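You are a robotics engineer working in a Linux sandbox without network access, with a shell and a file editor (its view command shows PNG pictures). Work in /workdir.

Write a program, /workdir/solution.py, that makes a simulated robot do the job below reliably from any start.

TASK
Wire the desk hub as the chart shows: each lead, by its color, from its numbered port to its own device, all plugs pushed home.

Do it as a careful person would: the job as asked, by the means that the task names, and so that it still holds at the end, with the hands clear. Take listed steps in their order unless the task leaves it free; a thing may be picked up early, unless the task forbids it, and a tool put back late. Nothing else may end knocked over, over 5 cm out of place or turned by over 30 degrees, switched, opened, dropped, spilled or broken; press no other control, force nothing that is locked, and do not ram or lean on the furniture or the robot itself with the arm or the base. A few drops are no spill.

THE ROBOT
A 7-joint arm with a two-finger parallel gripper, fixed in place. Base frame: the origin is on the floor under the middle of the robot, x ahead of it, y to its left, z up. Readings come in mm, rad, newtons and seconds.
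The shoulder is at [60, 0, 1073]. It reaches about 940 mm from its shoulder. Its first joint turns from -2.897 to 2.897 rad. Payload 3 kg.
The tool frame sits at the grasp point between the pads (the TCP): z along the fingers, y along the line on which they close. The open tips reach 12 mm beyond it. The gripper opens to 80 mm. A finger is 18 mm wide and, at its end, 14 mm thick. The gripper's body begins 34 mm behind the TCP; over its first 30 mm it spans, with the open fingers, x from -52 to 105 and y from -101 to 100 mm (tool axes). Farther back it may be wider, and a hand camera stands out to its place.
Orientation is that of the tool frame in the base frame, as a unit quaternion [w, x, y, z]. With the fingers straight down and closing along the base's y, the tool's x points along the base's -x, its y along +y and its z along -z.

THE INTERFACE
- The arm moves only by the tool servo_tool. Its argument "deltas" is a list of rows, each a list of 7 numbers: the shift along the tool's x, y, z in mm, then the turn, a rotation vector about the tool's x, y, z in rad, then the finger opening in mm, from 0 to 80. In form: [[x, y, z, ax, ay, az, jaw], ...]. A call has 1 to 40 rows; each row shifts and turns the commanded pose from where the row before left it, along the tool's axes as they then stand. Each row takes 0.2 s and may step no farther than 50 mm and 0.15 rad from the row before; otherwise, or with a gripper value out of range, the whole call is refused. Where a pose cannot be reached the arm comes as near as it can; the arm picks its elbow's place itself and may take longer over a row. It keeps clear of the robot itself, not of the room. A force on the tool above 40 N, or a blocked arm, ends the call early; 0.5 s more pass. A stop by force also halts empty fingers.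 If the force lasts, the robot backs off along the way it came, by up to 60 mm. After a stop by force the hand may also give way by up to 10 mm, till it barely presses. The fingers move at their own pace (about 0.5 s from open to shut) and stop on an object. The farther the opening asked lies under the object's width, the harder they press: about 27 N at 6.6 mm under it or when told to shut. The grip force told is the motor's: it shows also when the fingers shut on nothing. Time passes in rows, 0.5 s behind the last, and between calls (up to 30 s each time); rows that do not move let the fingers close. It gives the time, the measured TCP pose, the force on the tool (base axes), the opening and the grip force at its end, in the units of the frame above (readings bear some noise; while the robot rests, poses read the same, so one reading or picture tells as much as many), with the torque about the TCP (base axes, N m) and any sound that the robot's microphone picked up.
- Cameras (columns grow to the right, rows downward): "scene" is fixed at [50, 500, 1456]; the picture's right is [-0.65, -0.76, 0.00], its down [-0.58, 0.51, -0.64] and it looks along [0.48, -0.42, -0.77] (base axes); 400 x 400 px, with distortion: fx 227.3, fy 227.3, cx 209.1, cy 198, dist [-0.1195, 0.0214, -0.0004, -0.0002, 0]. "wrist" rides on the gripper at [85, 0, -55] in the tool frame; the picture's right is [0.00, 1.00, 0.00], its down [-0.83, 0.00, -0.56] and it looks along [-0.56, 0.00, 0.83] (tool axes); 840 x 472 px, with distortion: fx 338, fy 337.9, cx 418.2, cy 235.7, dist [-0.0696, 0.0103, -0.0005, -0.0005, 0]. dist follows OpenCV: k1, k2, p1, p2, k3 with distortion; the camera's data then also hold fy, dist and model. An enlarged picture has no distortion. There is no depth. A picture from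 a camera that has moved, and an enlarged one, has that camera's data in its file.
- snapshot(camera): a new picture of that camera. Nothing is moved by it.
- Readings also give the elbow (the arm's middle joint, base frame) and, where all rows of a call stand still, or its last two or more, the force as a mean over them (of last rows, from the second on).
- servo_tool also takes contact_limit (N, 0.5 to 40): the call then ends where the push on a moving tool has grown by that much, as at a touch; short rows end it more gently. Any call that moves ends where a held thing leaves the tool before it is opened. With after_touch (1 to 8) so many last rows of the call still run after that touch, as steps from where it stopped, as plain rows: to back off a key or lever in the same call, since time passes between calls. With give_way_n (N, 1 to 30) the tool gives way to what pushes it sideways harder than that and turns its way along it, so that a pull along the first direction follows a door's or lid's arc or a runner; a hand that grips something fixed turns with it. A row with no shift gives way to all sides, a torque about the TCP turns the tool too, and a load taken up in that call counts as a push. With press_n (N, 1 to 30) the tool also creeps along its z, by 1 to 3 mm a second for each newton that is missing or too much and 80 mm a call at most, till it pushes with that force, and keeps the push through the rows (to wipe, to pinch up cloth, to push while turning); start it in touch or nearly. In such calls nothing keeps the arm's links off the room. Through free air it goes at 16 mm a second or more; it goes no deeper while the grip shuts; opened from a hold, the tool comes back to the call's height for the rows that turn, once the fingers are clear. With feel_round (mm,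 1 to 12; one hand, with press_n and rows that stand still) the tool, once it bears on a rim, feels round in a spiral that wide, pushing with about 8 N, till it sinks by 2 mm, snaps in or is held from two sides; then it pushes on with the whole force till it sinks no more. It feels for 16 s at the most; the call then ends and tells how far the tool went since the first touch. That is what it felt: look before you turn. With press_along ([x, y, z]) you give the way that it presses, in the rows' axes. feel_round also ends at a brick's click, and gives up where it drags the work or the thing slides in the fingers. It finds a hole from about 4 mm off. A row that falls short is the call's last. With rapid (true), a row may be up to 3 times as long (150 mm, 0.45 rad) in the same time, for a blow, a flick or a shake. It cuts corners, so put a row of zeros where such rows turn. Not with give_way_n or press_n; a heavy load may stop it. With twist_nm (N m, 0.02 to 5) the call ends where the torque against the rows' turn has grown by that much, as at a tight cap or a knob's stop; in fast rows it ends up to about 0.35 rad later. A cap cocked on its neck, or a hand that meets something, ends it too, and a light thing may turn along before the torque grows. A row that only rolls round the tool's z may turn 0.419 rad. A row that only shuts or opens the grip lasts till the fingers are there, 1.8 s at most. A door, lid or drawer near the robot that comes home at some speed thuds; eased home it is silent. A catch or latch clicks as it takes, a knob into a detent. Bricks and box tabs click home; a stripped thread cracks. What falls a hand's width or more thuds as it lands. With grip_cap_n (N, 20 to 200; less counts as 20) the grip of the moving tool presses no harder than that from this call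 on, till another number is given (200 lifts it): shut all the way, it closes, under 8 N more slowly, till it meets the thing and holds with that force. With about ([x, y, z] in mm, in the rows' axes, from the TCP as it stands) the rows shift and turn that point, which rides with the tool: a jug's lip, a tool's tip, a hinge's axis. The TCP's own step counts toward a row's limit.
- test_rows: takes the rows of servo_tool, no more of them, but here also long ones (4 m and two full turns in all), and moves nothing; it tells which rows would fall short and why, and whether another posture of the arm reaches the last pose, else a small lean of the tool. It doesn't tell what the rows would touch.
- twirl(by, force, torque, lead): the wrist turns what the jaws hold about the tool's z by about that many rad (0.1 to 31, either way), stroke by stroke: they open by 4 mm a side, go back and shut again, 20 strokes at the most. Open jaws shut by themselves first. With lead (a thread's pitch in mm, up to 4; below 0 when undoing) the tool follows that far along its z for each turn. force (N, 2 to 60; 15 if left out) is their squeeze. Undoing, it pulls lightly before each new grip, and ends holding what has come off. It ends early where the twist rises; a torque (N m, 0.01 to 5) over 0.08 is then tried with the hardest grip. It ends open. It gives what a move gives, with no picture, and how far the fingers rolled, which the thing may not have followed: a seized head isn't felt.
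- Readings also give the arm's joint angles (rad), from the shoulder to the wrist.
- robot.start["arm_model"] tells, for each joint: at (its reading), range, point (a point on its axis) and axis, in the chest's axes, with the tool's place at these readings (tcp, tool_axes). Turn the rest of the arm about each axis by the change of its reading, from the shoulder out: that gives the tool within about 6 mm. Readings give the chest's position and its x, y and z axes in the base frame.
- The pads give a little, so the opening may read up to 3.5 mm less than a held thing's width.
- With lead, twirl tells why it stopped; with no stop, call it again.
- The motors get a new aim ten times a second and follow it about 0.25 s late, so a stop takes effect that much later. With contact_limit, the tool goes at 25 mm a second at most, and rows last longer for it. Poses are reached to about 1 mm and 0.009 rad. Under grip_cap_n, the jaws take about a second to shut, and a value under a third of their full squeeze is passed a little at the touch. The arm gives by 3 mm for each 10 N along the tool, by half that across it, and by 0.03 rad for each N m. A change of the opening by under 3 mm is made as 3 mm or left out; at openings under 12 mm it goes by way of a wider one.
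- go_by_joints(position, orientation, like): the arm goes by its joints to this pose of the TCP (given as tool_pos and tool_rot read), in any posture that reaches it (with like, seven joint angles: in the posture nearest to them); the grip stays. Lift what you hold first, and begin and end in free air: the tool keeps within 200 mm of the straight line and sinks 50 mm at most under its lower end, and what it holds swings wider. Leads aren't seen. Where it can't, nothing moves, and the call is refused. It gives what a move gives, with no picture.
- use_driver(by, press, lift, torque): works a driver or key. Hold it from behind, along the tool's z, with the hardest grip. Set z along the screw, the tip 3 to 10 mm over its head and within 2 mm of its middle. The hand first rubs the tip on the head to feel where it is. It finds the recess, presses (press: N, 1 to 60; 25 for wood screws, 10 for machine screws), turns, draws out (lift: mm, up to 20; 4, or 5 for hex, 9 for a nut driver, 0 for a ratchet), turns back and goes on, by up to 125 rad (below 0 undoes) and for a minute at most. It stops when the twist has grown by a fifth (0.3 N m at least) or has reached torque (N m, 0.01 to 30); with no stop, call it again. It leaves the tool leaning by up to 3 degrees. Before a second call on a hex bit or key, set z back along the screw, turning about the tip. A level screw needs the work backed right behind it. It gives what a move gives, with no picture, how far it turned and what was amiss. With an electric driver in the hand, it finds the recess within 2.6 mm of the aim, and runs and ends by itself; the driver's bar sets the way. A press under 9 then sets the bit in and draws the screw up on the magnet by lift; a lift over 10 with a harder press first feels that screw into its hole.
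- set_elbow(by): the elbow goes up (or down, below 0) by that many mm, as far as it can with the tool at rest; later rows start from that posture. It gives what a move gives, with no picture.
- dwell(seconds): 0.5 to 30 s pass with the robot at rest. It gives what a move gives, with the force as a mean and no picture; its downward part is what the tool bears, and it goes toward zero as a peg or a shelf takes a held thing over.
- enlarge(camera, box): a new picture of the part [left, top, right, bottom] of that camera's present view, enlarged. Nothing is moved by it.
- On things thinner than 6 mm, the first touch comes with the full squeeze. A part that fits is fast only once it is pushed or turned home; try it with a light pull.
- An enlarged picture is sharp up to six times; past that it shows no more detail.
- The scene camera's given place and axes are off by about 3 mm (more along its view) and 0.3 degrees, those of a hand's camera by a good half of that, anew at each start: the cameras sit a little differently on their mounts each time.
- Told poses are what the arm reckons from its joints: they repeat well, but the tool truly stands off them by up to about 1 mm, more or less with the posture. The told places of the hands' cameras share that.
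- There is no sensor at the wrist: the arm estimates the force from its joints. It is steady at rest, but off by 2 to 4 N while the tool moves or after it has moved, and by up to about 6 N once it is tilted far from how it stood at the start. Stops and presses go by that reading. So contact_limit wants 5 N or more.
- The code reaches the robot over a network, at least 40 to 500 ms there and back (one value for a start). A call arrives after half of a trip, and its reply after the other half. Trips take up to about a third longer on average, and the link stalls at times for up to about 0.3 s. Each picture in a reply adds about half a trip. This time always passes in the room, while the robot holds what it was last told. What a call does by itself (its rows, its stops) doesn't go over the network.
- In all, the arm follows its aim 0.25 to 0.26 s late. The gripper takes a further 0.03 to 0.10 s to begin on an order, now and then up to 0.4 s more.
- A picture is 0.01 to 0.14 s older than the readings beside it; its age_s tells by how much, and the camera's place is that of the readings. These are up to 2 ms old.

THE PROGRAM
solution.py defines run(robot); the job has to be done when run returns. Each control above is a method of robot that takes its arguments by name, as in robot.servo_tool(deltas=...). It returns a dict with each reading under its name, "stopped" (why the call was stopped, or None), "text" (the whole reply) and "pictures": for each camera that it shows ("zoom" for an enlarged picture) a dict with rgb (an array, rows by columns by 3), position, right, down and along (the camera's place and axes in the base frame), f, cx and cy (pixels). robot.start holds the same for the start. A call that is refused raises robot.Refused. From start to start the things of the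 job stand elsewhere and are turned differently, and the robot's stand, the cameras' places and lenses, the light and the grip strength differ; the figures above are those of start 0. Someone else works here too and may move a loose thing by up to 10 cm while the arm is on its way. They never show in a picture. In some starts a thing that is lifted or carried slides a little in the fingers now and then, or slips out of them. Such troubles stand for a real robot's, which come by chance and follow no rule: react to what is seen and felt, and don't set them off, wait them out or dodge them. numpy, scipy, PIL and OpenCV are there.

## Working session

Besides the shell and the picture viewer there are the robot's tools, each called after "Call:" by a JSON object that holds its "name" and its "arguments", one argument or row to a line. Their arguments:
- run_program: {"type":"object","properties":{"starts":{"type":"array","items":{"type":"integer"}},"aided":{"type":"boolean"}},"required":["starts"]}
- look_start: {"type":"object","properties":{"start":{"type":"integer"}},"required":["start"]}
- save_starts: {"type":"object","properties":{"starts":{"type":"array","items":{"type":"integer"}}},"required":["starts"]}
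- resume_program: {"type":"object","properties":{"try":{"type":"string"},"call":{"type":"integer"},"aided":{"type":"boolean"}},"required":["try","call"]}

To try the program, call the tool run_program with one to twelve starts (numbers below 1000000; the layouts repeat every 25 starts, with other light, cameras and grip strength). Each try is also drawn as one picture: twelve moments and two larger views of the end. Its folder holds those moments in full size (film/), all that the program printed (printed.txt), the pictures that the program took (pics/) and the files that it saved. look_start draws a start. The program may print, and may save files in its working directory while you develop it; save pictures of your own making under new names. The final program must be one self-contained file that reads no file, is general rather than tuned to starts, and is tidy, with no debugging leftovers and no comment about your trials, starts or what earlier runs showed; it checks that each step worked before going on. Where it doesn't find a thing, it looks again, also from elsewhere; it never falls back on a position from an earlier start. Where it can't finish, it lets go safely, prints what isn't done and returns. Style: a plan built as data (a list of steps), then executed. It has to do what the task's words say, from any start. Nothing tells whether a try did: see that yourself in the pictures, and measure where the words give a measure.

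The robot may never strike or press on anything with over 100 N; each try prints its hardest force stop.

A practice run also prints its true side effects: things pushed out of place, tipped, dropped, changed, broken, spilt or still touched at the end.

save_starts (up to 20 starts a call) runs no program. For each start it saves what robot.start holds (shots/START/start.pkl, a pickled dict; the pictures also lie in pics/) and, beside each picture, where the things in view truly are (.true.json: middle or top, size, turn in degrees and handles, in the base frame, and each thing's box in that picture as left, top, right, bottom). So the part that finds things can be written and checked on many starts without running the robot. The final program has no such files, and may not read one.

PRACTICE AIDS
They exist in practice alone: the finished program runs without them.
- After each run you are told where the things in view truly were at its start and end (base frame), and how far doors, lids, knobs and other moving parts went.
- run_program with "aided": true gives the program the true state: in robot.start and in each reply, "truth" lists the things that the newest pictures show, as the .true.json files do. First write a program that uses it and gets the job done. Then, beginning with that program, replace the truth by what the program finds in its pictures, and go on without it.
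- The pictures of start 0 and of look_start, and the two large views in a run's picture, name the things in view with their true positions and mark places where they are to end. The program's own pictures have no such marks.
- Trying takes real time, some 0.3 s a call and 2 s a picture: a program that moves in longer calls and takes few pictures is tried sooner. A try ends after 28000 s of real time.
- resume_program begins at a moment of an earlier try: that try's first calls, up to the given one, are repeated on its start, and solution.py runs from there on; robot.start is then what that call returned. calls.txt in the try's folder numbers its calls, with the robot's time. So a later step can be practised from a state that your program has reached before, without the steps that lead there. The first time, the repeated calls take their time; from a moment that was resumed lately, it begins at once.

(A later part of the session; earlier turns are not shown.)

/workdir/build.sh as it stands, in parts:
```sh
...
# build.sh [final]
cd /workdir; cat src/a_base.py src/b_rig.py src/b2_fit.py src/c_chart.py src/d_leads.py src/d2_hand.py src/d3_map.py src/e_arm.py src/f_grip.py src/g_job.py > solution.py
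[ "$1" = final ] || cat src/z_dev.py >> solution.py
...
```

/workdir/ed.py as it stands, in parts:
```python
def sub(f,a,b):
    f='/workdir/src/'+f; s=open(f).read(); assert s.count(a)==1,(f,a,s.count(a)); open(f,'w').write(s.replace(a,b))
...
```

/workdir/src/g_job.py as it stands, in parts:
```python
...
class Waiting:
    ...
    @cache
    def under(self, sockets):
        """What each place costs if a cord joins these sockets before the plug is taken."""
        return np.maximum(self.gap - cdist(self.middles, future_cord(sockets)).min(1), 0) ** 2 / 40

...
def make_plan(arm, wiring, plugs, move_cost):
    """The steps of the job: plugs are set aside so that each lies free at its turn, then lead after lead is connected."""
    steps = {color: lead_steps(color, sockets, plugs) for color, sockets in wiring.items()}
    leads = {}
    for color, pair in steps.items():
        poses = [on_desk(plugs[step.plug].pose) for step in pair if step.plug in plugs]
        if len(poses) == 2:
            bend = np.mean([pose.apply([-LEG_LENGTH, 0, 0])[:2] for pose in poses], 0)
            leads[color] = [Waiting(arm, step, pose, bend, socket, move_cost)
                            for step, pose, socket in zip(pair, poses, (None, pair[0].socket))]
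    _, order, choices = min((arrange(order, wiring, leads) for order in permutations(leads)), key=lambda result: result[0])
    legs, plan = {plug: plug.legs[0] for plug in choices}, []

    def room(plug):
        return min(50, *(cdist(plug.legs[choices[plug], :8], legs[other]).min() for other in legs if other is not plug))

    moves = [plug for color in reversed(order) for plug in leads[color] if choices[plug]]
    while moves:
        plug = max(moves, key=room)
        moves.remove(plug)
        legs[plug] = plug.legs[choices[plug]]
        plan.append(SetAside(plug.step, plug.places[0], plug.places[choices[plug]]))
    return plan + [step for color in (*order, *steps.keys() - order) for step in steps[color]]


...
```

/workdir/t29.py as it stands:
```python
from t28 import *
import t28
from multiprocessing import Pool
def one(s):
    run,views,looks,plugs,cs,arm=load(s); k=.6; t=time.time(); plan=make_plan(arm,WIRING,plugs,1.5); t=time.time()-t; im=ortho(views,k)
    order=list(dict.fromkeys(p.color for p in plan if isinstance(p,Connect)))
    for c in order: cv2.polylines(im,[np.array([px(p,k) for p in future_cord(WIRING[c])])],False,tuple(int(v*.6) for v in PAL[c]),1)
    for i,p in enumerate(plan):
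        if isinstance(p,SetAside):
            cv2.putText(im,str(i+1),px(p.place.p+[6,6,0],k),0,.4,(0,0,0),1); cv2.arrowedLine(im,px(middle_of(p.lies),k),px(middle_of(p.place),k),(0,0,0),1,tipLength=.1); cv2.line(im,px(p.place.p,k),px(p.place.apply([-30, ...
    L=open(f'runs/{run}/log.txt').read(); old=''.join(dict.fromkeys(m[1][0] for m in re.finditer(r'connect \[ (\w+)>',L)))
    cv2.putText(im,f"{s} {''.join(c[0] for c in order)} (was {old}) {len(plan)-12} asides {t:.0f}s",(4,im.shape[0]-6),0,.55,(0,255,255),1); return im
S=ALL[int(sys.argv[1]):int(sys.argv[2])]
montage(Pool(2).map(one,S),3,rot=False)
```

View /workdir/view/a.png

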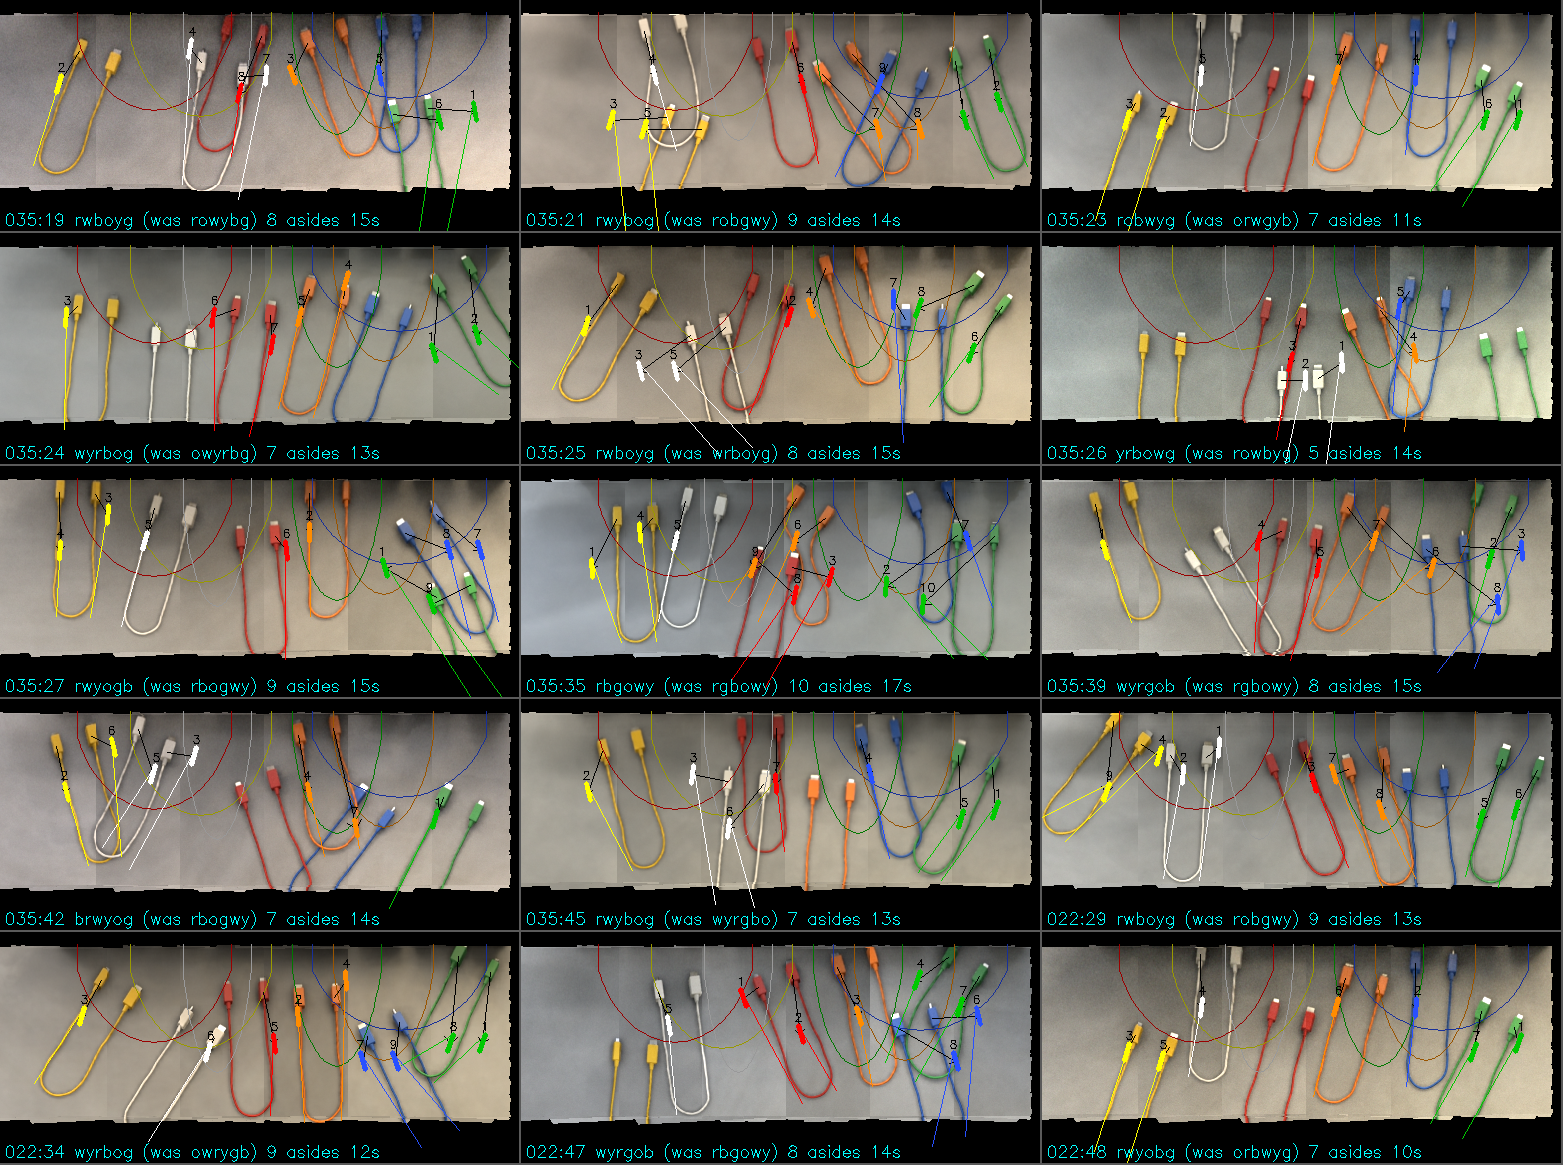

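```bash
cd /workdir && cat > /tmp/e.py <<'EOF'
import sys; sys.path.insert(0,'/workdir')
from ed import *
sub('g_job.py',"""    @cache
    def under(self, sockets):""","""    def shun(self, other):
        \"\"\"Add to the cost of the places that lie beyond another lead's leg, unless this one crosses it already.\"\"\"
        ways = np.linspace(self.middles[0], self.middles, 20, axis=1)
        if cdist(self.legs[0], other.legs[0]).min() > 6:
            self.costs += 6 * (np.linalg.norm(ways[:, 4:, None] - other.legs[0], axis=-1).min((1, 2)) < 7)

    @cache
    def under(self, sockets):""")
sub('g_job.py',"""    _, order, choices = min(""","""    for a, b in permutations(leads.values(), 2):
        for plug, other in product(a, b):
            plug.shun(other)
    _, order, choices = min(""")
EOF
python3 /tmp/e.py; python3 t29.py 0 15; cp view/a.png view/b.png; python3 t29.py 15 25
```

```text
(no output)
```

View /workdir/view/b.png

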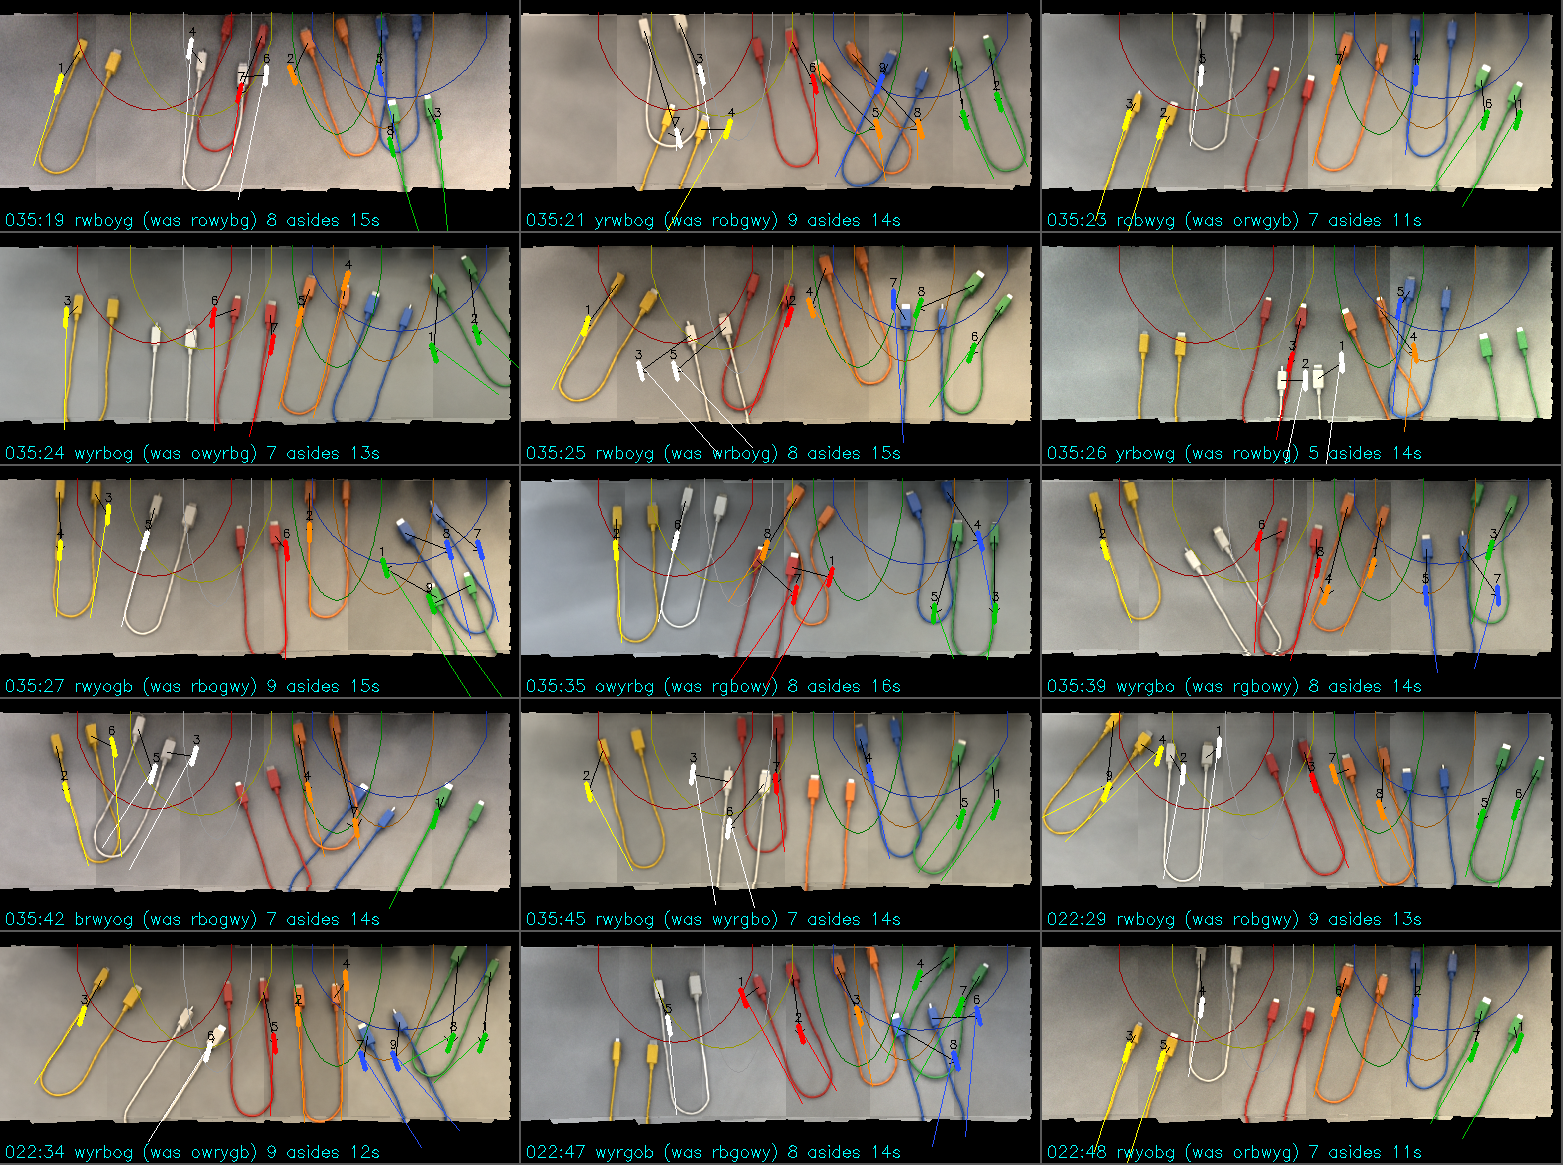

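View /workdir/view/a.png

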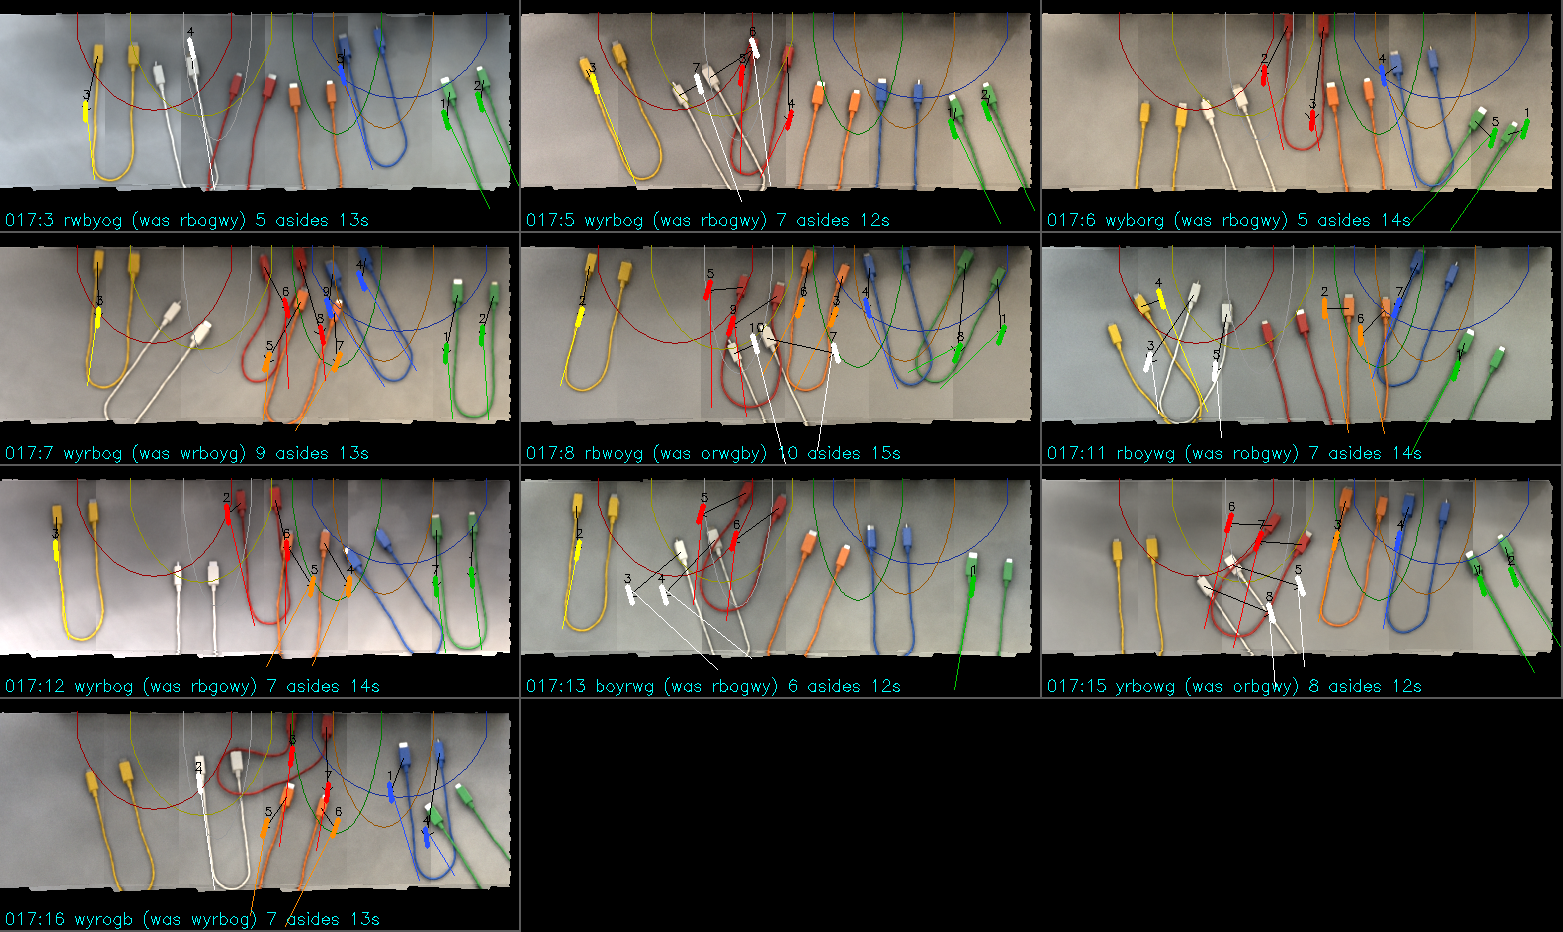

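```bash
cd /workdir && ls && wc -l src/*.py && cat src/g_job.py
```

```text
build.sh
dev.py
e1.py
ed.py
exp1.py
exp2.py
exp3.py
exp4.py
exp5.py
exp6.py
exp7.py
exp8.py
exp8b.py
exp9.py
expb.py
explib.py
held.pkl
ik.py
lg.sh
lib0.py
mont.py
mp.py
ov.py
pics
pv.py
rigs.pkl
runs
shots
show.py
show2.py
sm.py
solution.py
src
src_010
src_011
src_014
src_015
src_017
src_022
src_035
start0
swing.pkl
t1.py
t10.py
t11.py
t12.py
t13.py
t14.py
t15.py
t16.py
t16b.py
t17.py
t18.py
t19.py
t2.py
t20.py
t21.py
t22.py
t23.py
t24.py
t25.py
t26.py
t27.py
t28.py
t29.py
t3.py
t30.py
t4.py
t5.py
t6.py
t7.py
t8.py
t9.py
t_chart.py
t_chart0.py
t_hue.py
t_mask.py
t_plug.py
t_rig.py
t_seg.py
t_spot.py
tab.py
tmp_a.py
view
x1.py
x2.py
x3.py
x4.py
x5.py
  222 src/a_base.py
   58 src/b2_fit.py
   31 src/b_rig.py
   62 src/c_chart.py
   36 src/d2_hand.py
  107 src/d3_map.py
  204 src/d_leads.py
  146 src/e_arm.py
  235 src/f_grip.py
  589 src/g_job.py
  116 src/z_dev.py
 1806 total


# ---------------------------------------------------------------- the plan


@dataclass(frozen=True)
class Connect:
    """Push a lead's plug home in a socket."""
    color: str
    socket: Socket

    def __str__(self):
        return f"{self.color} lead into {self.socket.name}"

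    @property
    def plug(self):
        return self.color, self.socket.end


@dataclass(frozen=True)
class SetAside:
    """Move the plug of a later step from where it lies to a place where no cord will get in its way."""
    step: Connect
    lies: Pose
    place: Pose


def future_cord(sockets):
    """The places over which a lead will run once it joins two sockets."""
    t, (a, b) = np.linspace(0, 1, 60)[:, None], (cord_start(level_pose(s.centre)) for s in sockets)
    arcs = [a + (b - a) * t * (0.6 + 0.4 * t * (3 - 2 * t)) - 4 * t * (1 - t) * [depth, 0] for depth in range(20, 200, 10)]
    arc = min(arcs, key=lambda arc: abs(np.linalg.norm(np.diff(arc, axis=0), axis=1).sum() - CORD_LENGTH))
    return np.vstack([np.linspace(a * [0, 1], a, 8, endpoint=False), arc, np.linspace(b, b * [0, 1], 8)[1:]])


def lead_steps(color, sockets, plugs):
    """A lead's two connections, in the order that carries no plug across its fellow."""
    right, left = sorted(sockets, key=lambda socket: socket.y)
    ys = [plug.pose.p[1] for plug in plugs.values() if plug.color == color] or [0]
    leftward = left.y + right.y > 2 * np.mean(ys)
    return [Connect(color, socket) for socket in ((left, right) if leftward else (right, left))]


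class Waiting:
    """The places where a step's plug may wait for its turn, and their costs; the first is the one where it lies.

    By its turn the lead's other end may be in a socket. A leg is the plug with its cord, up to the bend in the middle.
    """

    def __init__(self, arm, step, pose, bend, other_socket, move_cost):
        def will_do(place):
            poses = [place, swung(middle_of(place), other_socket.centre).shifted(x=20)] if other_socket else [place]
            return all(can_take(arm, taken, step.socket) for taken in poses)

        middles = grid(np.arange(-225, -50, 15), pose.p[1] + np.arange(-120, 121, 20), [PLUG_HEIGHT / 2]).reshape(-1, 3)
        middles = middles[(middles[:, 1] > -335) & (np.linalg.norm(middles - middle_of(pose), axis=1) > 25)]
        self.step, self.gap = step, 54 if other_socket else 42
        self.places = [pose, *filter(will_do, (pose_about(middle, np.clip(pose.yaw, -0.3, 0.3)) for middle in middles))]
        self.middles = np.array([middle_of(place)[:2] for place in self.places])
        self.lefts = np.array([place.R[:2, 1] for place in self.places])
        corners = np.tile(pose.apply([20 - LEG_LENGTH, 0, 0])[:2], (len(self.places), 1))
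        self.legs = np.hstack([np.linspace(self.middles, corners, 22, False, axis=1), np.linspace(corners, bend, 4, axis=1)])
        moves = np.linalg.norm(self.middles - self.middles[0], axis=1)
        self.costs = move_cost + moves / 100 + np.maximum(-195 - self.middles[:, 0], 0) / 20
        self.costs[0] = 0 if will_do(pose) else 8

    def shun(self, other):
        """Add to the cost of the places that lie beyond another lead's leg, unless this one crosses it already."""
        ways = np.linspace(self.middles[0], self.middles, 20, axis=1)
        if cdist(self.legs[0], other.legs[0]).min() > 6:
            self.costs += 6 * (np.linalg.norm(ways[:, 4:, None] - other.legs[0], axis=-1).min((1, 2)) < 7)

    @cache
    def under(self, sockets):
        """What each place costs if a cord joins these sockets before the plug is taken."""
        return np.maximum(self.gap - cdist(self.middles, future_cord(sockets)).min(1), 0) ** 2 / 40

    @cache
    def beside(self, other, choice, later):
        """What each place costs beside one of another lead's; where their legs cross, the earlier drags the later along."""
        gaps = np.linalg.norm(self.legs[:, :, None] - other.legs[choice], axis=-1)
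        from_later, from_earlier = (gaps.min(2), gaps.min(1))[::1 if later else -1]
        touches = np.maximum(1 - from_later / 16, 0) * (4 + 14 * np.exp(-np.linspace(0, LEG_LENGTH, 26) / 90))
        return touches.max(1) + (np.maximum(34 - from_earlier[:, 0], 0) ** 2 + np.maximum(30 - from_later[:, 0], 0) ** 2) / 40

    @cache
    def with_fellow(self, other):
        """What each pair of places costs for a lead's two plugs, which should stay side by side."""
        between = other.middles - self.middles[:, None]
        gaps = np.array([(between * self.lefts[:, None]).sum(-1), (between * other.lefts).sum(-1)])
        gap = (np.sign(gaps[0, 0, 0]) * gaps).min(0)
        return np.maximum(50 - gap, 0) ** 2 / 30 + np.maximum(np.linalg.norm(between, axis=-1) - 110, 0) / 15


def arrange(order, wiring, leads):
    """Where the plugs had best wait if the leads are connected in this order: the cost, the order and each plug's choice."""
    choices = {plug: 0 for pair in leads.values() for plug in pair}

    def costs(turn, neighbors):
        pair = leads[order[turn]]
        first, second = (plug.costs + sum(plug.under(wiring[color]) for color in order[:turn])
                         + sum(plug.beside(other, choices[other], i < turn) for i in neighbors for other in leads[order[i]])
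                         for plug in pair)
        return first[:, None] + second + pair[0].with_fellow(pair[1])

    turns = range(len(order))
    for turn in 3 * [*reversed(turns)]:
        table = costs(turn, set(turns) - {turn})
        choices.update(zip(leads[order[turn]], np.unravel_index(table.argmin(), table.shape)))
    return sum(costs(turn, range(turn))[tuple(map(choices.get, leads[order[turn]]))] for turn in turns), order, choices


def make_plan(arm, wiring, plugs, move_cost):
    """The steps of the job: plugs are set aside so that each lies free at its turn, then lead after lead is connected."""
    steps = {color: lead_steps(color, sockets, plugs) for color, sockets in wiring.items()}
    leads = {}
    for color, pair in steps.items():
        poses = [on_desk(plugs[step.plug].pose) for step in pair if step.plug in plugs]
        if len(poses) == 2:
            bend = np.mean([pose.apply([-LEG_LENGTH, 0, 0])[:2] for pose in poses], 0)
            leads[color] = [Waiting(arm, step, pose, bend, socket, move_cost)
                            for step, pose, socket in zip(pair, poses, (None, pair[0].socket))]
    for a, b in permutations(leads.values(), 2):
        for plug, other in product(a, b):
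            plug.shun(other)
    _, order, choices = min((arrange(order, wiring, leads) for order in permutations(leads)), key=lambda result: result[0])
    legs, plan = {plug: plug.legs[0] for plug in choices}, []

    def room(plug):
        return min(50, *(cdist(plug.legs[choices[plug], :8], legs[other]).min() for other in legs if other is not plug))

    moves = [plug for color in reversed(order) for plug in leads[color] if choices[plug]]
    while moves:
        plug = max(moves, key=room)
        moves.remove(plug)
        legs[plug] = plug.legs[choices[plug]]
        plan.append(SetAside(plug.step, plug.places[0], plug.places[choices[plug]]))
    return plan + [step for color in (*order, *steps.keys() - order) for step in steps[color]]


# ---------------------------------------------------------------- the job


class Postponed(Exception):
    """A step has to wait until others have changed how the leads lie."""


def attempt(action, step, times):
    """Try a step up to so many times; True once it has worked."""
    try:
        return any(action(step) for _ in range(times))
    except Postponed:
        return False


class Job:
    def __init__(self, robot):
        self.arm = Arm(robot)
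        self.plugs = {}  # Each loose plug, by color and end, as it was last seen.
        self.pushed = set()  # Steps whose plug has been at its socket.
        self.seated = set()  # Those of them that are done.
        self.failures = Counter()  # Per step, how many rounds of attempts have come to nothing.
        self.setbacks = Counter()  # Per step, how often its plug was too hard to get at.
        self.pulled = defaultdict(list)  # Per step, the places where its cord was taken to free the plug.
        self.pops_checked = 0

    @property
    def filled(self):
        return [step.socket for step in self.seated]

    # Getting to know the desk.

    def find_rig(self):
        """Look around for the hub, then measure the row of sockets; True once the arm works in rig axes."""
        arm = self.arm
        arm.leave_mast()
        start = heading(arm.pose.p - SHOULDER)
        for turn in (None, 20, -25, 50, -60, -95, -130, 90):
            if turn is None:
                view = View(arm.robot.start["pictures"]["wrist"])
            else:
                azimuth = np.clip(start + np.radians(turn) * (1 if start >= 0 else -1), -2.3, 1.8)
                arm.frame = STILL
                arm.travel(hand_round_base(azimuth, 400, 1063, 10))
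                view = arm.picture()
            contrast, rough = spot_hub(view)
            if contrast > 0.18 and self.measure_rig(rough):
                return True
        return False

    def measure_rig(self, rough):
        arm = self.arm
        arm.frame = rough
        stations = [(-150, 0, 240, 0, 20), (-110, 230, 140, 0, 20), (-110, 110, 140, -35, 20), (-110, 0, 140, 0, 20),
                    (-110, -110, 140, 35, 20), (-110, -230, 140, 0, 20)]
        views = []
        for x, y, z, yaw, tilt in stations:
            arm.travel(hand_pose([x, y, z], np.radians(yaw), tilt))
            views.append(arm.picture())
        shift, darkness = search_rig([view.moved(rough) for view in views[1::2]])
        if darkness < 0.25:
            return False
        arm.frame = rough @ shift
        for _ in range(2):
            arm.frame, arm.mount, seen = fit_rig(views, arm.frame, arm.mount)
        return len(seen) >= 10

    def read_wiring(self):
        for x, y, z, tilt in ((-190, 0, 330, 40), (-130, 50, 330, 42), (-130, -50, 300, 45), (-220, 0, 360, 35)):
            self.arm.travel(hand_pose([x, y, z], 0, tilt))
            wiring = read_chart(self.arm.look())
            if wiring:
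                return wiring
        return None

    def look_from(self, x, y, z, target_x):
        """A view of the desk with the camera at about this place, moved into the arm's range if need be."""
        arm = self.arm
        outward = np.r_[(arm.frame.R.T @ (arm.frame.apply([x, y, z]) - SHOULDER))[:2], 0]
        ways = (outward / np.linalg.norm(outward), np.array([0, 1, 0]))
        for shift, way in product(sorted(range(-300, 200, 10), key=abs), ways):
            place = [x, y, z] + shift * way
            tilt = np.clip(np.degrees(np.arctan2(target_x - place[0], z)) - 24, -15, 25)
            station = hand_pose(place, 0, tilt) @ level_pose(-CAMERA_PLACE)
            station = station.shifted(z=max(0, 155 - station.p[2]) if station.p[0] > -70 else 0)
            if station.apply([[0, 0, 0], [0, 0, -WRIST_BACK]])[:, 0].max() < 15 and arm.reaches(station, 15):
                arm.travel(station)
                break
        return arm.look()

    def sweep(self, rows, lanes):
        """Views of the desk from high up, row by row."""
        if self.arm.jaw < 70:
            self.arm.set_jaw(80)
        lanes = sorted(lanes, reverse=bool(self.arm.pose.p[1] > np.mean(lanes)))
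        return [LeadView(self.look_from(x, y, 285, x + 100), self.filled)
                for i, x in enumerate(rows) for y in lanes[::(-1) ** i]]

    def survey(self, rows):
        """Look over the whole desk and note where the loose plugs are; returns the views."""
        looks = self.sweep(rows, np.linspace(-320, 380, 6))
        for color in COLORS:
            self.note_plugs(looks, color, WORK_LOW, WORK_HIGH)
        return looks

    def note_plugs(self, looks, color, low, high):
        """Find a lead's loose plugs, tell them apart by width and former place, and return them."""
        loose = [(color, end) for end in PLUG_WIDTHS if all(step.plug != (color, end) for step in self.seated)]
        plugs = loose and find_plugs(looks, color, [PLUG_WIDTHS[end] for _, end in loose], low, high)[:len(loose)]
        if not plugs:
            return {}

        def doubt(plug, key):
            moved = np.linalg.norm(plug.pose.p - self.plugs[key].pose.p) if key in self.plugs else np.inf
            return abs(plug.width - PLUG_WIDTHS[key[1]]) + min(moved / 15, 1.5)

        pairs = zip(*linear_sum_assignment([[doubt(plug, key) for key in loose] for plug in plugs]))
        found = {loose[j]: plugs[i] for i, j in pairs}
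        self.plugs.update(found)
        return found

    def expect(self, step, pose):
        """Note where a step's plug should lie after it was moved."""
        self.plugs[step.plug] = Plug(step.color, on_desk(pose), step.socket.plug_width, 0.0)

    def locate(self, step):
        """Look closely at a step's plug, or search the desk for it; returns it, or None, and the last views."""
        survey = None
        for _ in range(5):
            if step.plug not in self.plugs:
                if survey:
                    break
                survey = self.survey((-150, -320))
                continue
            x, y, _ = place = middle_of(self.plugs[step.plug].pose)
            side = 90 if self.arm.pose.p[1] > y else -90
            looks = [LeadView(self.look_from(x + dx, y + dy, 205, x - 5), self.filled)
                     for dx, dy in ((-115, side), (-30, 0), (-115, -side))]
            plug = self.note_plugs(looks, step.color, *desk_round(place, 180)).get(step.plug)
            if not plug:
                del self.plugs[step.plug]
            elif np.linalg.norm(middle_of(plug.pose) - place) < 45:
                return plug, looks
        return None, survey or looks

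    def other_end(self, step):
        """The pose of the other plug of a step's lead, or None if it isn't known."""
        poses = [level_pose(done.socket.centre) for done in self.seated if done.color == step.color]
        poses += [plug.pose for key, plug in self.plugs.items() if key[0] == step.color and key != step.plug]
< truncated lines 393-399 >
...np.linspace(-255, 255, 4)[::-1 if self.arm.pose.p[1] > 0 else 1]
        gaps = {}
        for lane in lanes:
            steps = [step for step in self.pushed if min(lanes, key=lambda y: abs(y - step.socket.y + 1)) == lane]
            if steps:
                look = LeadView(self.look_from(-55, lane, 225, -30))
                gaps.update({step: stand_out(look, step.color, step.socket) for step in steps})
        present = {step for step, gap in gaps.items() if gap is not None}
        for step in self.seated - present:
            self.expect(step, level_pose([-40, step.socket.y, 0]))
        self.seated = present
        for step in sorted(present, key=gaps.get, reverse=True)[:3]:
            snap_missing = sounds["snap"] - sounds["pop"] < len(self.seated)
            if gaps[step] > (1.5 if snap_missing else 5.5):
                self.reseat(step, min(gaps[step], 8))
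        return gaps

    # The steps.

    def set_aside(self, aside):
        """One attempt at moving a plug to its waiting place; True if it is seen to lie there already."""
        step, place = aside.step, aside.place
        plug, looks = self.locate(step)
        if plug and np.linalg.norm(middle_of(plug.pose) - middle_of(place)) < 18:
            return True
        taken = self.take(step, plug, looks,
                          lambda hold: 0 if has_access(self.arm, place @ hold.hand, 28, self.filled) else np.inf)
        if taken:
            self.lay_down(step, taken[0], place, ASIDE_Z)
        return False

    def connect(self, step):
        """One attempt at a connection: take the plug and push it home, or else bring it to a better place."""
        plug, looks = self.locate(step)
        taken = self.take(step, plug, looks, lambda hold: 0 if seat_pose(self.arm, step.socket, hold.dipped(plug.dip)) else 6)
        if not taken:
            return False
        hold, place = taken
        if not self.plug_in(step, hold.dipped(plug.dip)):
            desk = DeskMap(looks, step.color, plug, self.other_end(step))
            self.lay_down(step, hold, free_place(self.arm, desk, step.socket, hold, self.filled) or place, CARRY_Z)
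            return False
        self.seated.add(step)
        del self.plugs[step.plug]
        self.let_go(step.socket.plug_width + 5)
        return True

    # Getting at a plug.

    def take(self, step, plug, looks, drawback):
        """Grip a plug; returns the hold and the plug's pose, or None with the hand clear."""
        arm, width = self.arm, step.socket.plug_width
        if not plug:
            self.free_plug(step, None, looks, np.inf)
            return None
        place, middle = on_desk(plug.pose), middle_of(plug.pose)
        clutter, bulky = DeskMap(looks, step.color, plug, None, *desk_round(middle, 110)).round_plug()
        options = grip_options(width, plug.dip, shallow_cost=-2 if self.setbacks[step] == 1 else 3)
        hold, opening, crowd = choose_grip(arm, place, options, clutter, bulky, self.filled, drawback)
        if crowd + 1.5 * self.setbacks[step] > 3 + 2 * len(self.pulled[step]):
            looks = looks + self.sweep([-320], middle[1] + np.array([-140, 0, 140]))
            if self.free_plug(step, plug, looks, crowd):
                return None
        if crowd > (40 if self.failures[step] else 10):
            self.setbacks[step] += 1
            raise Postponed
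        if self.hover(place @ hold.hand, opening) and self.is_still_there(plug) and self.grasp(place @ hold.hand):
            x, _, z = place.inverse().apply(arm.pose.p)
            hold = replace(hold, back=-x, above=z, yaw=0.0)
            if self.holds(width):
                self.setbacks[step] = 0
                if is_covered(plug, hold, clutter):
                    place = place @ level_pose([-32, 0, 0])
                    arm.push(arm.aim.shifted(*place.R @ [-32, 0, 1.5]), step=8, contact_limit=TUG)
                return hold, place
            if 9 < arm.width < width + 3.5 and self.setbacks[step]:
                self.straighten(step, hold, DeskMap(looks, step.color, plug, self.other_end(step)))
                return None
        self.setbacks[step] += 1
        self.let_go(opening, warily=True)
        return None

    def straighten(self, step, hold, desk):
        """Draw the cord of a plug that lay on its edge taut, which takes out the kink that rolled it, and lay it down."""
        arm, anchored = self.arm, any(done.color == step.color for done in self.seated)
        poses = desk.fellow and (anchored or self.failures[step]) and choose_stretch(arm, desk, step.socket, hold, self.filled)
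        if not poses:
            self.setbacks[step] += 1
            self.let_go(arm.width + 8, warily=True)
            raise Postponed
        near, taut, place = poses
        if self.carry(arm.aim.shifted(z=15), near.shifted(z=15) @ hold.hand):
            arm.push(taut.shifted(z=15) @ hold.hand, step=2, contact_limit=5.5)
        stretched = on_desk(arm.pose @ hold.hand.inverse()) @ level_pose([-25, 0, 0])
        self.setbacks[step] = 0
        self.lay_down(step, hold, min(place, stretched, key=lambda pose: desk.span(pose.p[:2])), ASIDE_Z)

    def free_plug(self, step, plug, looks, crowd):
        """Pull a crowded plug by its cord to where it can be taken; False if no way is worth it.

        A plug that is hidden is traced from the lead's other end.
        """
        desk = DeskMap(looks, step.color, plug, self.other_end(step))
        if not plug and not desk.fellow:
            return False
        pose, cord = (plug.pose, desk.trace(plug.pose)) if plug else desk.trace_back()
        worth = min(2 + 1.5 * crowd, 18) + 6 * self.setbacks[step]
        pull = choose_pull(self.arm, desk, pose, cord, self.filled, self.pulled[step], worth)
        if not pull:
            self.setbacks[step] += not plug
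            return False
        self.setbacks[step] = 0
        self.pulled[step].append(pull.start.apply([0, 0, 12])[:2])
        self.expect(step, self.draw_cord(pull) @ pose)
        return True

    def draw_cord(self, pull):
        """Take a cord and draw it along; returns the motion that its plug is likely to have made."""
        arm, motion = self.arm, STILL
        if self.hover(pull.start, CORD_OPENING) and self.grasp(pull.start) and 0.8 < arm.width < 7:
            arm.push(pull.start.shifted(z=8), pull.end.shifted(z=8), step=5, contact_limit=0.8 * TUG)
            motion = on_desk(arm.pose) @ on_desk(pull.start).inverse()
            arm.push(arm.aim.shifted(z=-5), contact_limit=6)
        self.let_go(CORD_OPENING, warily=True)
        return motion

    def hover(self, hand, opening):
        self.arm.travel(hand.shifted(z=130))
        self.arm.jaw = opening
        return self.arm.move(hand.shifted(z=65))

    def is_still_there(self, plug):
        top = plug.pose.apply(grid(np.linspace(-BODY_LENGTH + 4, -4, 6), [-3, 0, 3], [5]))
        look = LeadView(self.arm.look())
        mask, weight, _ = look.view.sample(top, look.evidence(plug.color)).T
        return (weight * (1 - mask)).mean() < 0.4

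    def grasp(self, hand):
        """Lower the fingers to a pose on the desk and shut them; False if they didn't get there."""
        arm = self.arm
        if not arm.move(hand.shifted(z=16), step=15, within=1.2):
            return False
        arm.push(hand, step=2, contact_limit=6)
        lacking = arm.pose.p[2] - hand.p[2]
        if lacking > 2.8:
            return False
        if arm.reading["stopped"]:
            arm.push(hand.shifted(z=max(lacking, 0) + 0.6))
        arm.set_jaw(0)
        return True

    def holds(self, width):
        return abs(self.arm.width + PAD_GIVE - width) < 1.25

    def lay_down(self, step, hold, place, height):
        """Carry the held plug to a place, with the TCP at this height, and let it go there."""
        arm, hand = self.arm, place @ hold.hand
        if arm.width > 1:
            self.carry(arm.aim.shifted(z=height - arm.aim.p[2]), hand.shifted(z=height - hand.p[2]))
            arm.push(arm.aim.shifted(z=hand.p[2] + 0.5 - arm.aim.p[2]), step=4, contact_limit=6)
        self.expect(step, arm.pose @ hold.hand.inverse())
        self.let_go(max(arm.width + 8, 14))

    def let_go(self, opening, warily=False):
        """Open the fingers and draw the hand up and away from the faces; warily where a cord may have caught on them."""
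        arm, limit = self.arm, {"contact_limit": 20} if warily else {}
        arm.set_jaw(max(opening, arm.width))
        up = arm.aim.shifted(x=-8 if arm.aim.p[2] > SOCKET_Z else 0, z=30)
        arm.move(up, step=10, **limit)
        arm.move(Pose(np.array([min(up.p[0] - 20, -70), up.p[1], 150]), up.R), **limit)
        arm.set_jaw(80)

    # Putting a plug in.

    def carry(self, *poses):
        """Take the held plug along a path; False if it slips out or its cord holds it back."""
        arm = self.arm
        for pose in poses:
            for _ in range(3):
                start = arm.aim
                if arm.move(pose, step=20, contact_limit=TUG):
                    break
                if arm.width < 9:
                    return False
                if np.linalg.norm(arm.force) > 0.8 * TUG:
                    arm.push(between(arm.aim, start, min(1, 30 / (apart(arm.aim, start)[0] + 1))), step=10)
            else:
                return False
        return True

    def way_over(self, step, start, goal):
        """The hand's poses between two places; high, as far as the cord allows, where other plugs wait below."""
        fellow, way = self.other_end(step) or start, [start]
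        ys = start.p[1], goal.p[1], fellow.p[1]
        if any(min(ys) - 20 < plug.pose.p[1] < max(ys) + 20 and plug.color != step.color for plug in self.plugs.values()):
            for pose in (between(start, goal, share) for share in (0.25, 0.5, 0.75, 1)):
                span = np.linalg.norm(pose.p[:2] - cord_start(fellow))
                height = np.sqrt(np.clip((CORD_LENGTH - 40) ** 2 - span ** 2, CARRY_Z ** 2, HIGH_Z ** 2))
                way.append(pose.shifted(z=height - CARRY_Z))
        return [start] + [pose for pose in way[1:] if self.arm.reaches(pose)] + [goal]

    def plug_in(self, step, hold):
        """Carry the held plug to its socket and push it home; True once it has snapped in."""
        arm, socket = self.arm, step.socket
        seat = seat_pose(arm, socket, hold, 1.0)
        if not seat:
            return False
        raised = Pose(np.array([min(arm.aim.p[0], -85), arm.aim.p[1], CARRY_Z]), arm.aim.R)
        before = seat.shifted(x=-65) @ hold.hand
        way = self.way_over(step, raised, before.shifted(z=CARRY_Z - before.p[2]))
        if not self.carry(arm.aim.shifted(z=14), *way, seat.shifted(x=-33, z=22) @ hold.hand):
            return False
        for attempt in range(3):
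            if not (self.carry(seat.shifted(x=-33, z=-7) @ hold.hand) and self.holds(socket.plug_width)):
                break
            home = self.line_up(step, seat, hold)
            if not home:
                break
            arm.move(home.shifted(x=-socket.tip - 4), step=8, within=0.7)
            self.pushed.add(step)
            if self.push_home(home, feel=attempt > 0):
                return True
            arm.push(arm.aim.shifted(x=-25), step=4)
        if arm.width > 1:
            arm.move(arm.aim.shifted(x=-30, z=20), step=12, contact_limit=TUG)
        return False

    def line_up(self, step, seat, hold):
        """The hand's pose with the plug home, from a close-up of plug and socket; None if the plug is held askew."""
        arm, socket = self.arm, step.socket
        view, expected = arm.look(HAND_BOX), arm.pose @ hold.hand.inverse()
        held, middle = fit_held_plug(view, step.color, socket, expected), sight_socket(view, socket, 3.0)
        if not held:
            return None
        slip = expected.inverse() @ held
        home = Pose(seat.p if middle is None else (seat.p + 2 * middle) / 3, seat.R) @ held.inverse() @ arm.pose
        straight = abs(slip.p[0]) < 8 and abs(slip.p[2]) < 6.5 and apart(slip, STILL)[1] < np.radians(15)
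        return home if straight and clearance(home, socket.plug_width) > -1 else None

    def push_home(self, home, feel):
        """Push the held plug straight in, after feeling for the socket if so told; True once it snaps."""
        arm, snaps, rest = self.arm, self.arm.sounds["snap"], self.arm.force[0]
        if feel:
            arm.feel_round(10)
        for depth in (6, 11):
            push = max(rest - arm.force[0], 0)
            if push < 27:
                arm.push(Pose(np.r_[home.p[0] + depth, arm.aim.p[1:]], home.R), step=2, contact_limit=32 - push)
            if arm.sounds["snap"] > snaps:
                break
        if arm.force[0] < -7:
            arm.push(arm.aim.shifted(x=0.17 * (arm.force[0] + 5)))
        return arm.sounds["snap"] > snaps

    def reseat(self, step, gap):
        """Take a plug that stands out of its socket and push it home."""
        arm, hold = self.arm, Hold(26, 8, 29)
        opening = step.socket.plug_width + (5 if step.socket in PORTS else 18)
        home = (seat_pose(arm, step.socket, hold) or level_pose(step.socket.centre)) @ hold.hand
        arm.travel(home.shifted(x=-45, z=110))
        arm.jaw = opening
        if arm.move(home.shifted(x=-gap - 5, z=35)) and arm.move(home.shifted(x=-gap), step=4, contact_limit=6):
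            arm.set_jaw(0)
            if self.holds(step.socket.plug_width):
                self.push_home(home, feel=False)
        self.let_go(opening)

    def execute(self, plan):
        """Go through the plan, coming back to connections that failed or came undone; returns those still open."""
        for aside in (step for step in plan if isinstance(step, SetAside)):
            attempt(self.set_aside, aside, 3)
        waiting = connections = [step for step in plan if isinstance(step, Connect)]
        for _ in range(3 * len(connections)):
            step = min(waiting, key=self.failures.__getitem__)
            done = attempt(self.connect, step, 5)
            self.failures[step] += not done
            if self.arm.sounds["pop"] > self.pops_checked or len(self.seated) == len(connections) or step in self.pushed - self.seated:
                self.check_seats()
            waiting = [step for step in connections if step not in self.seated]
            if all(self.failures[step] >= 5 for step in waiting):
                break
        return waiting


def run(robot):
    job = Job(robot)
    wiring = job.find_rig() and job.read_wiring()
    if not wiring:
        print("Not done: the hub or its chart was not found; no lead is plugged in.")
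        return
    job.survey([-255])
    missing = job.execute(make_plan(job.arm, wiring, job.plugs))
    job.look_from(-230, 0, 330, -60)
    print("Not done: " + "; ".join(map(str, missing)) if missing else "All six leads are plugged in.")
```

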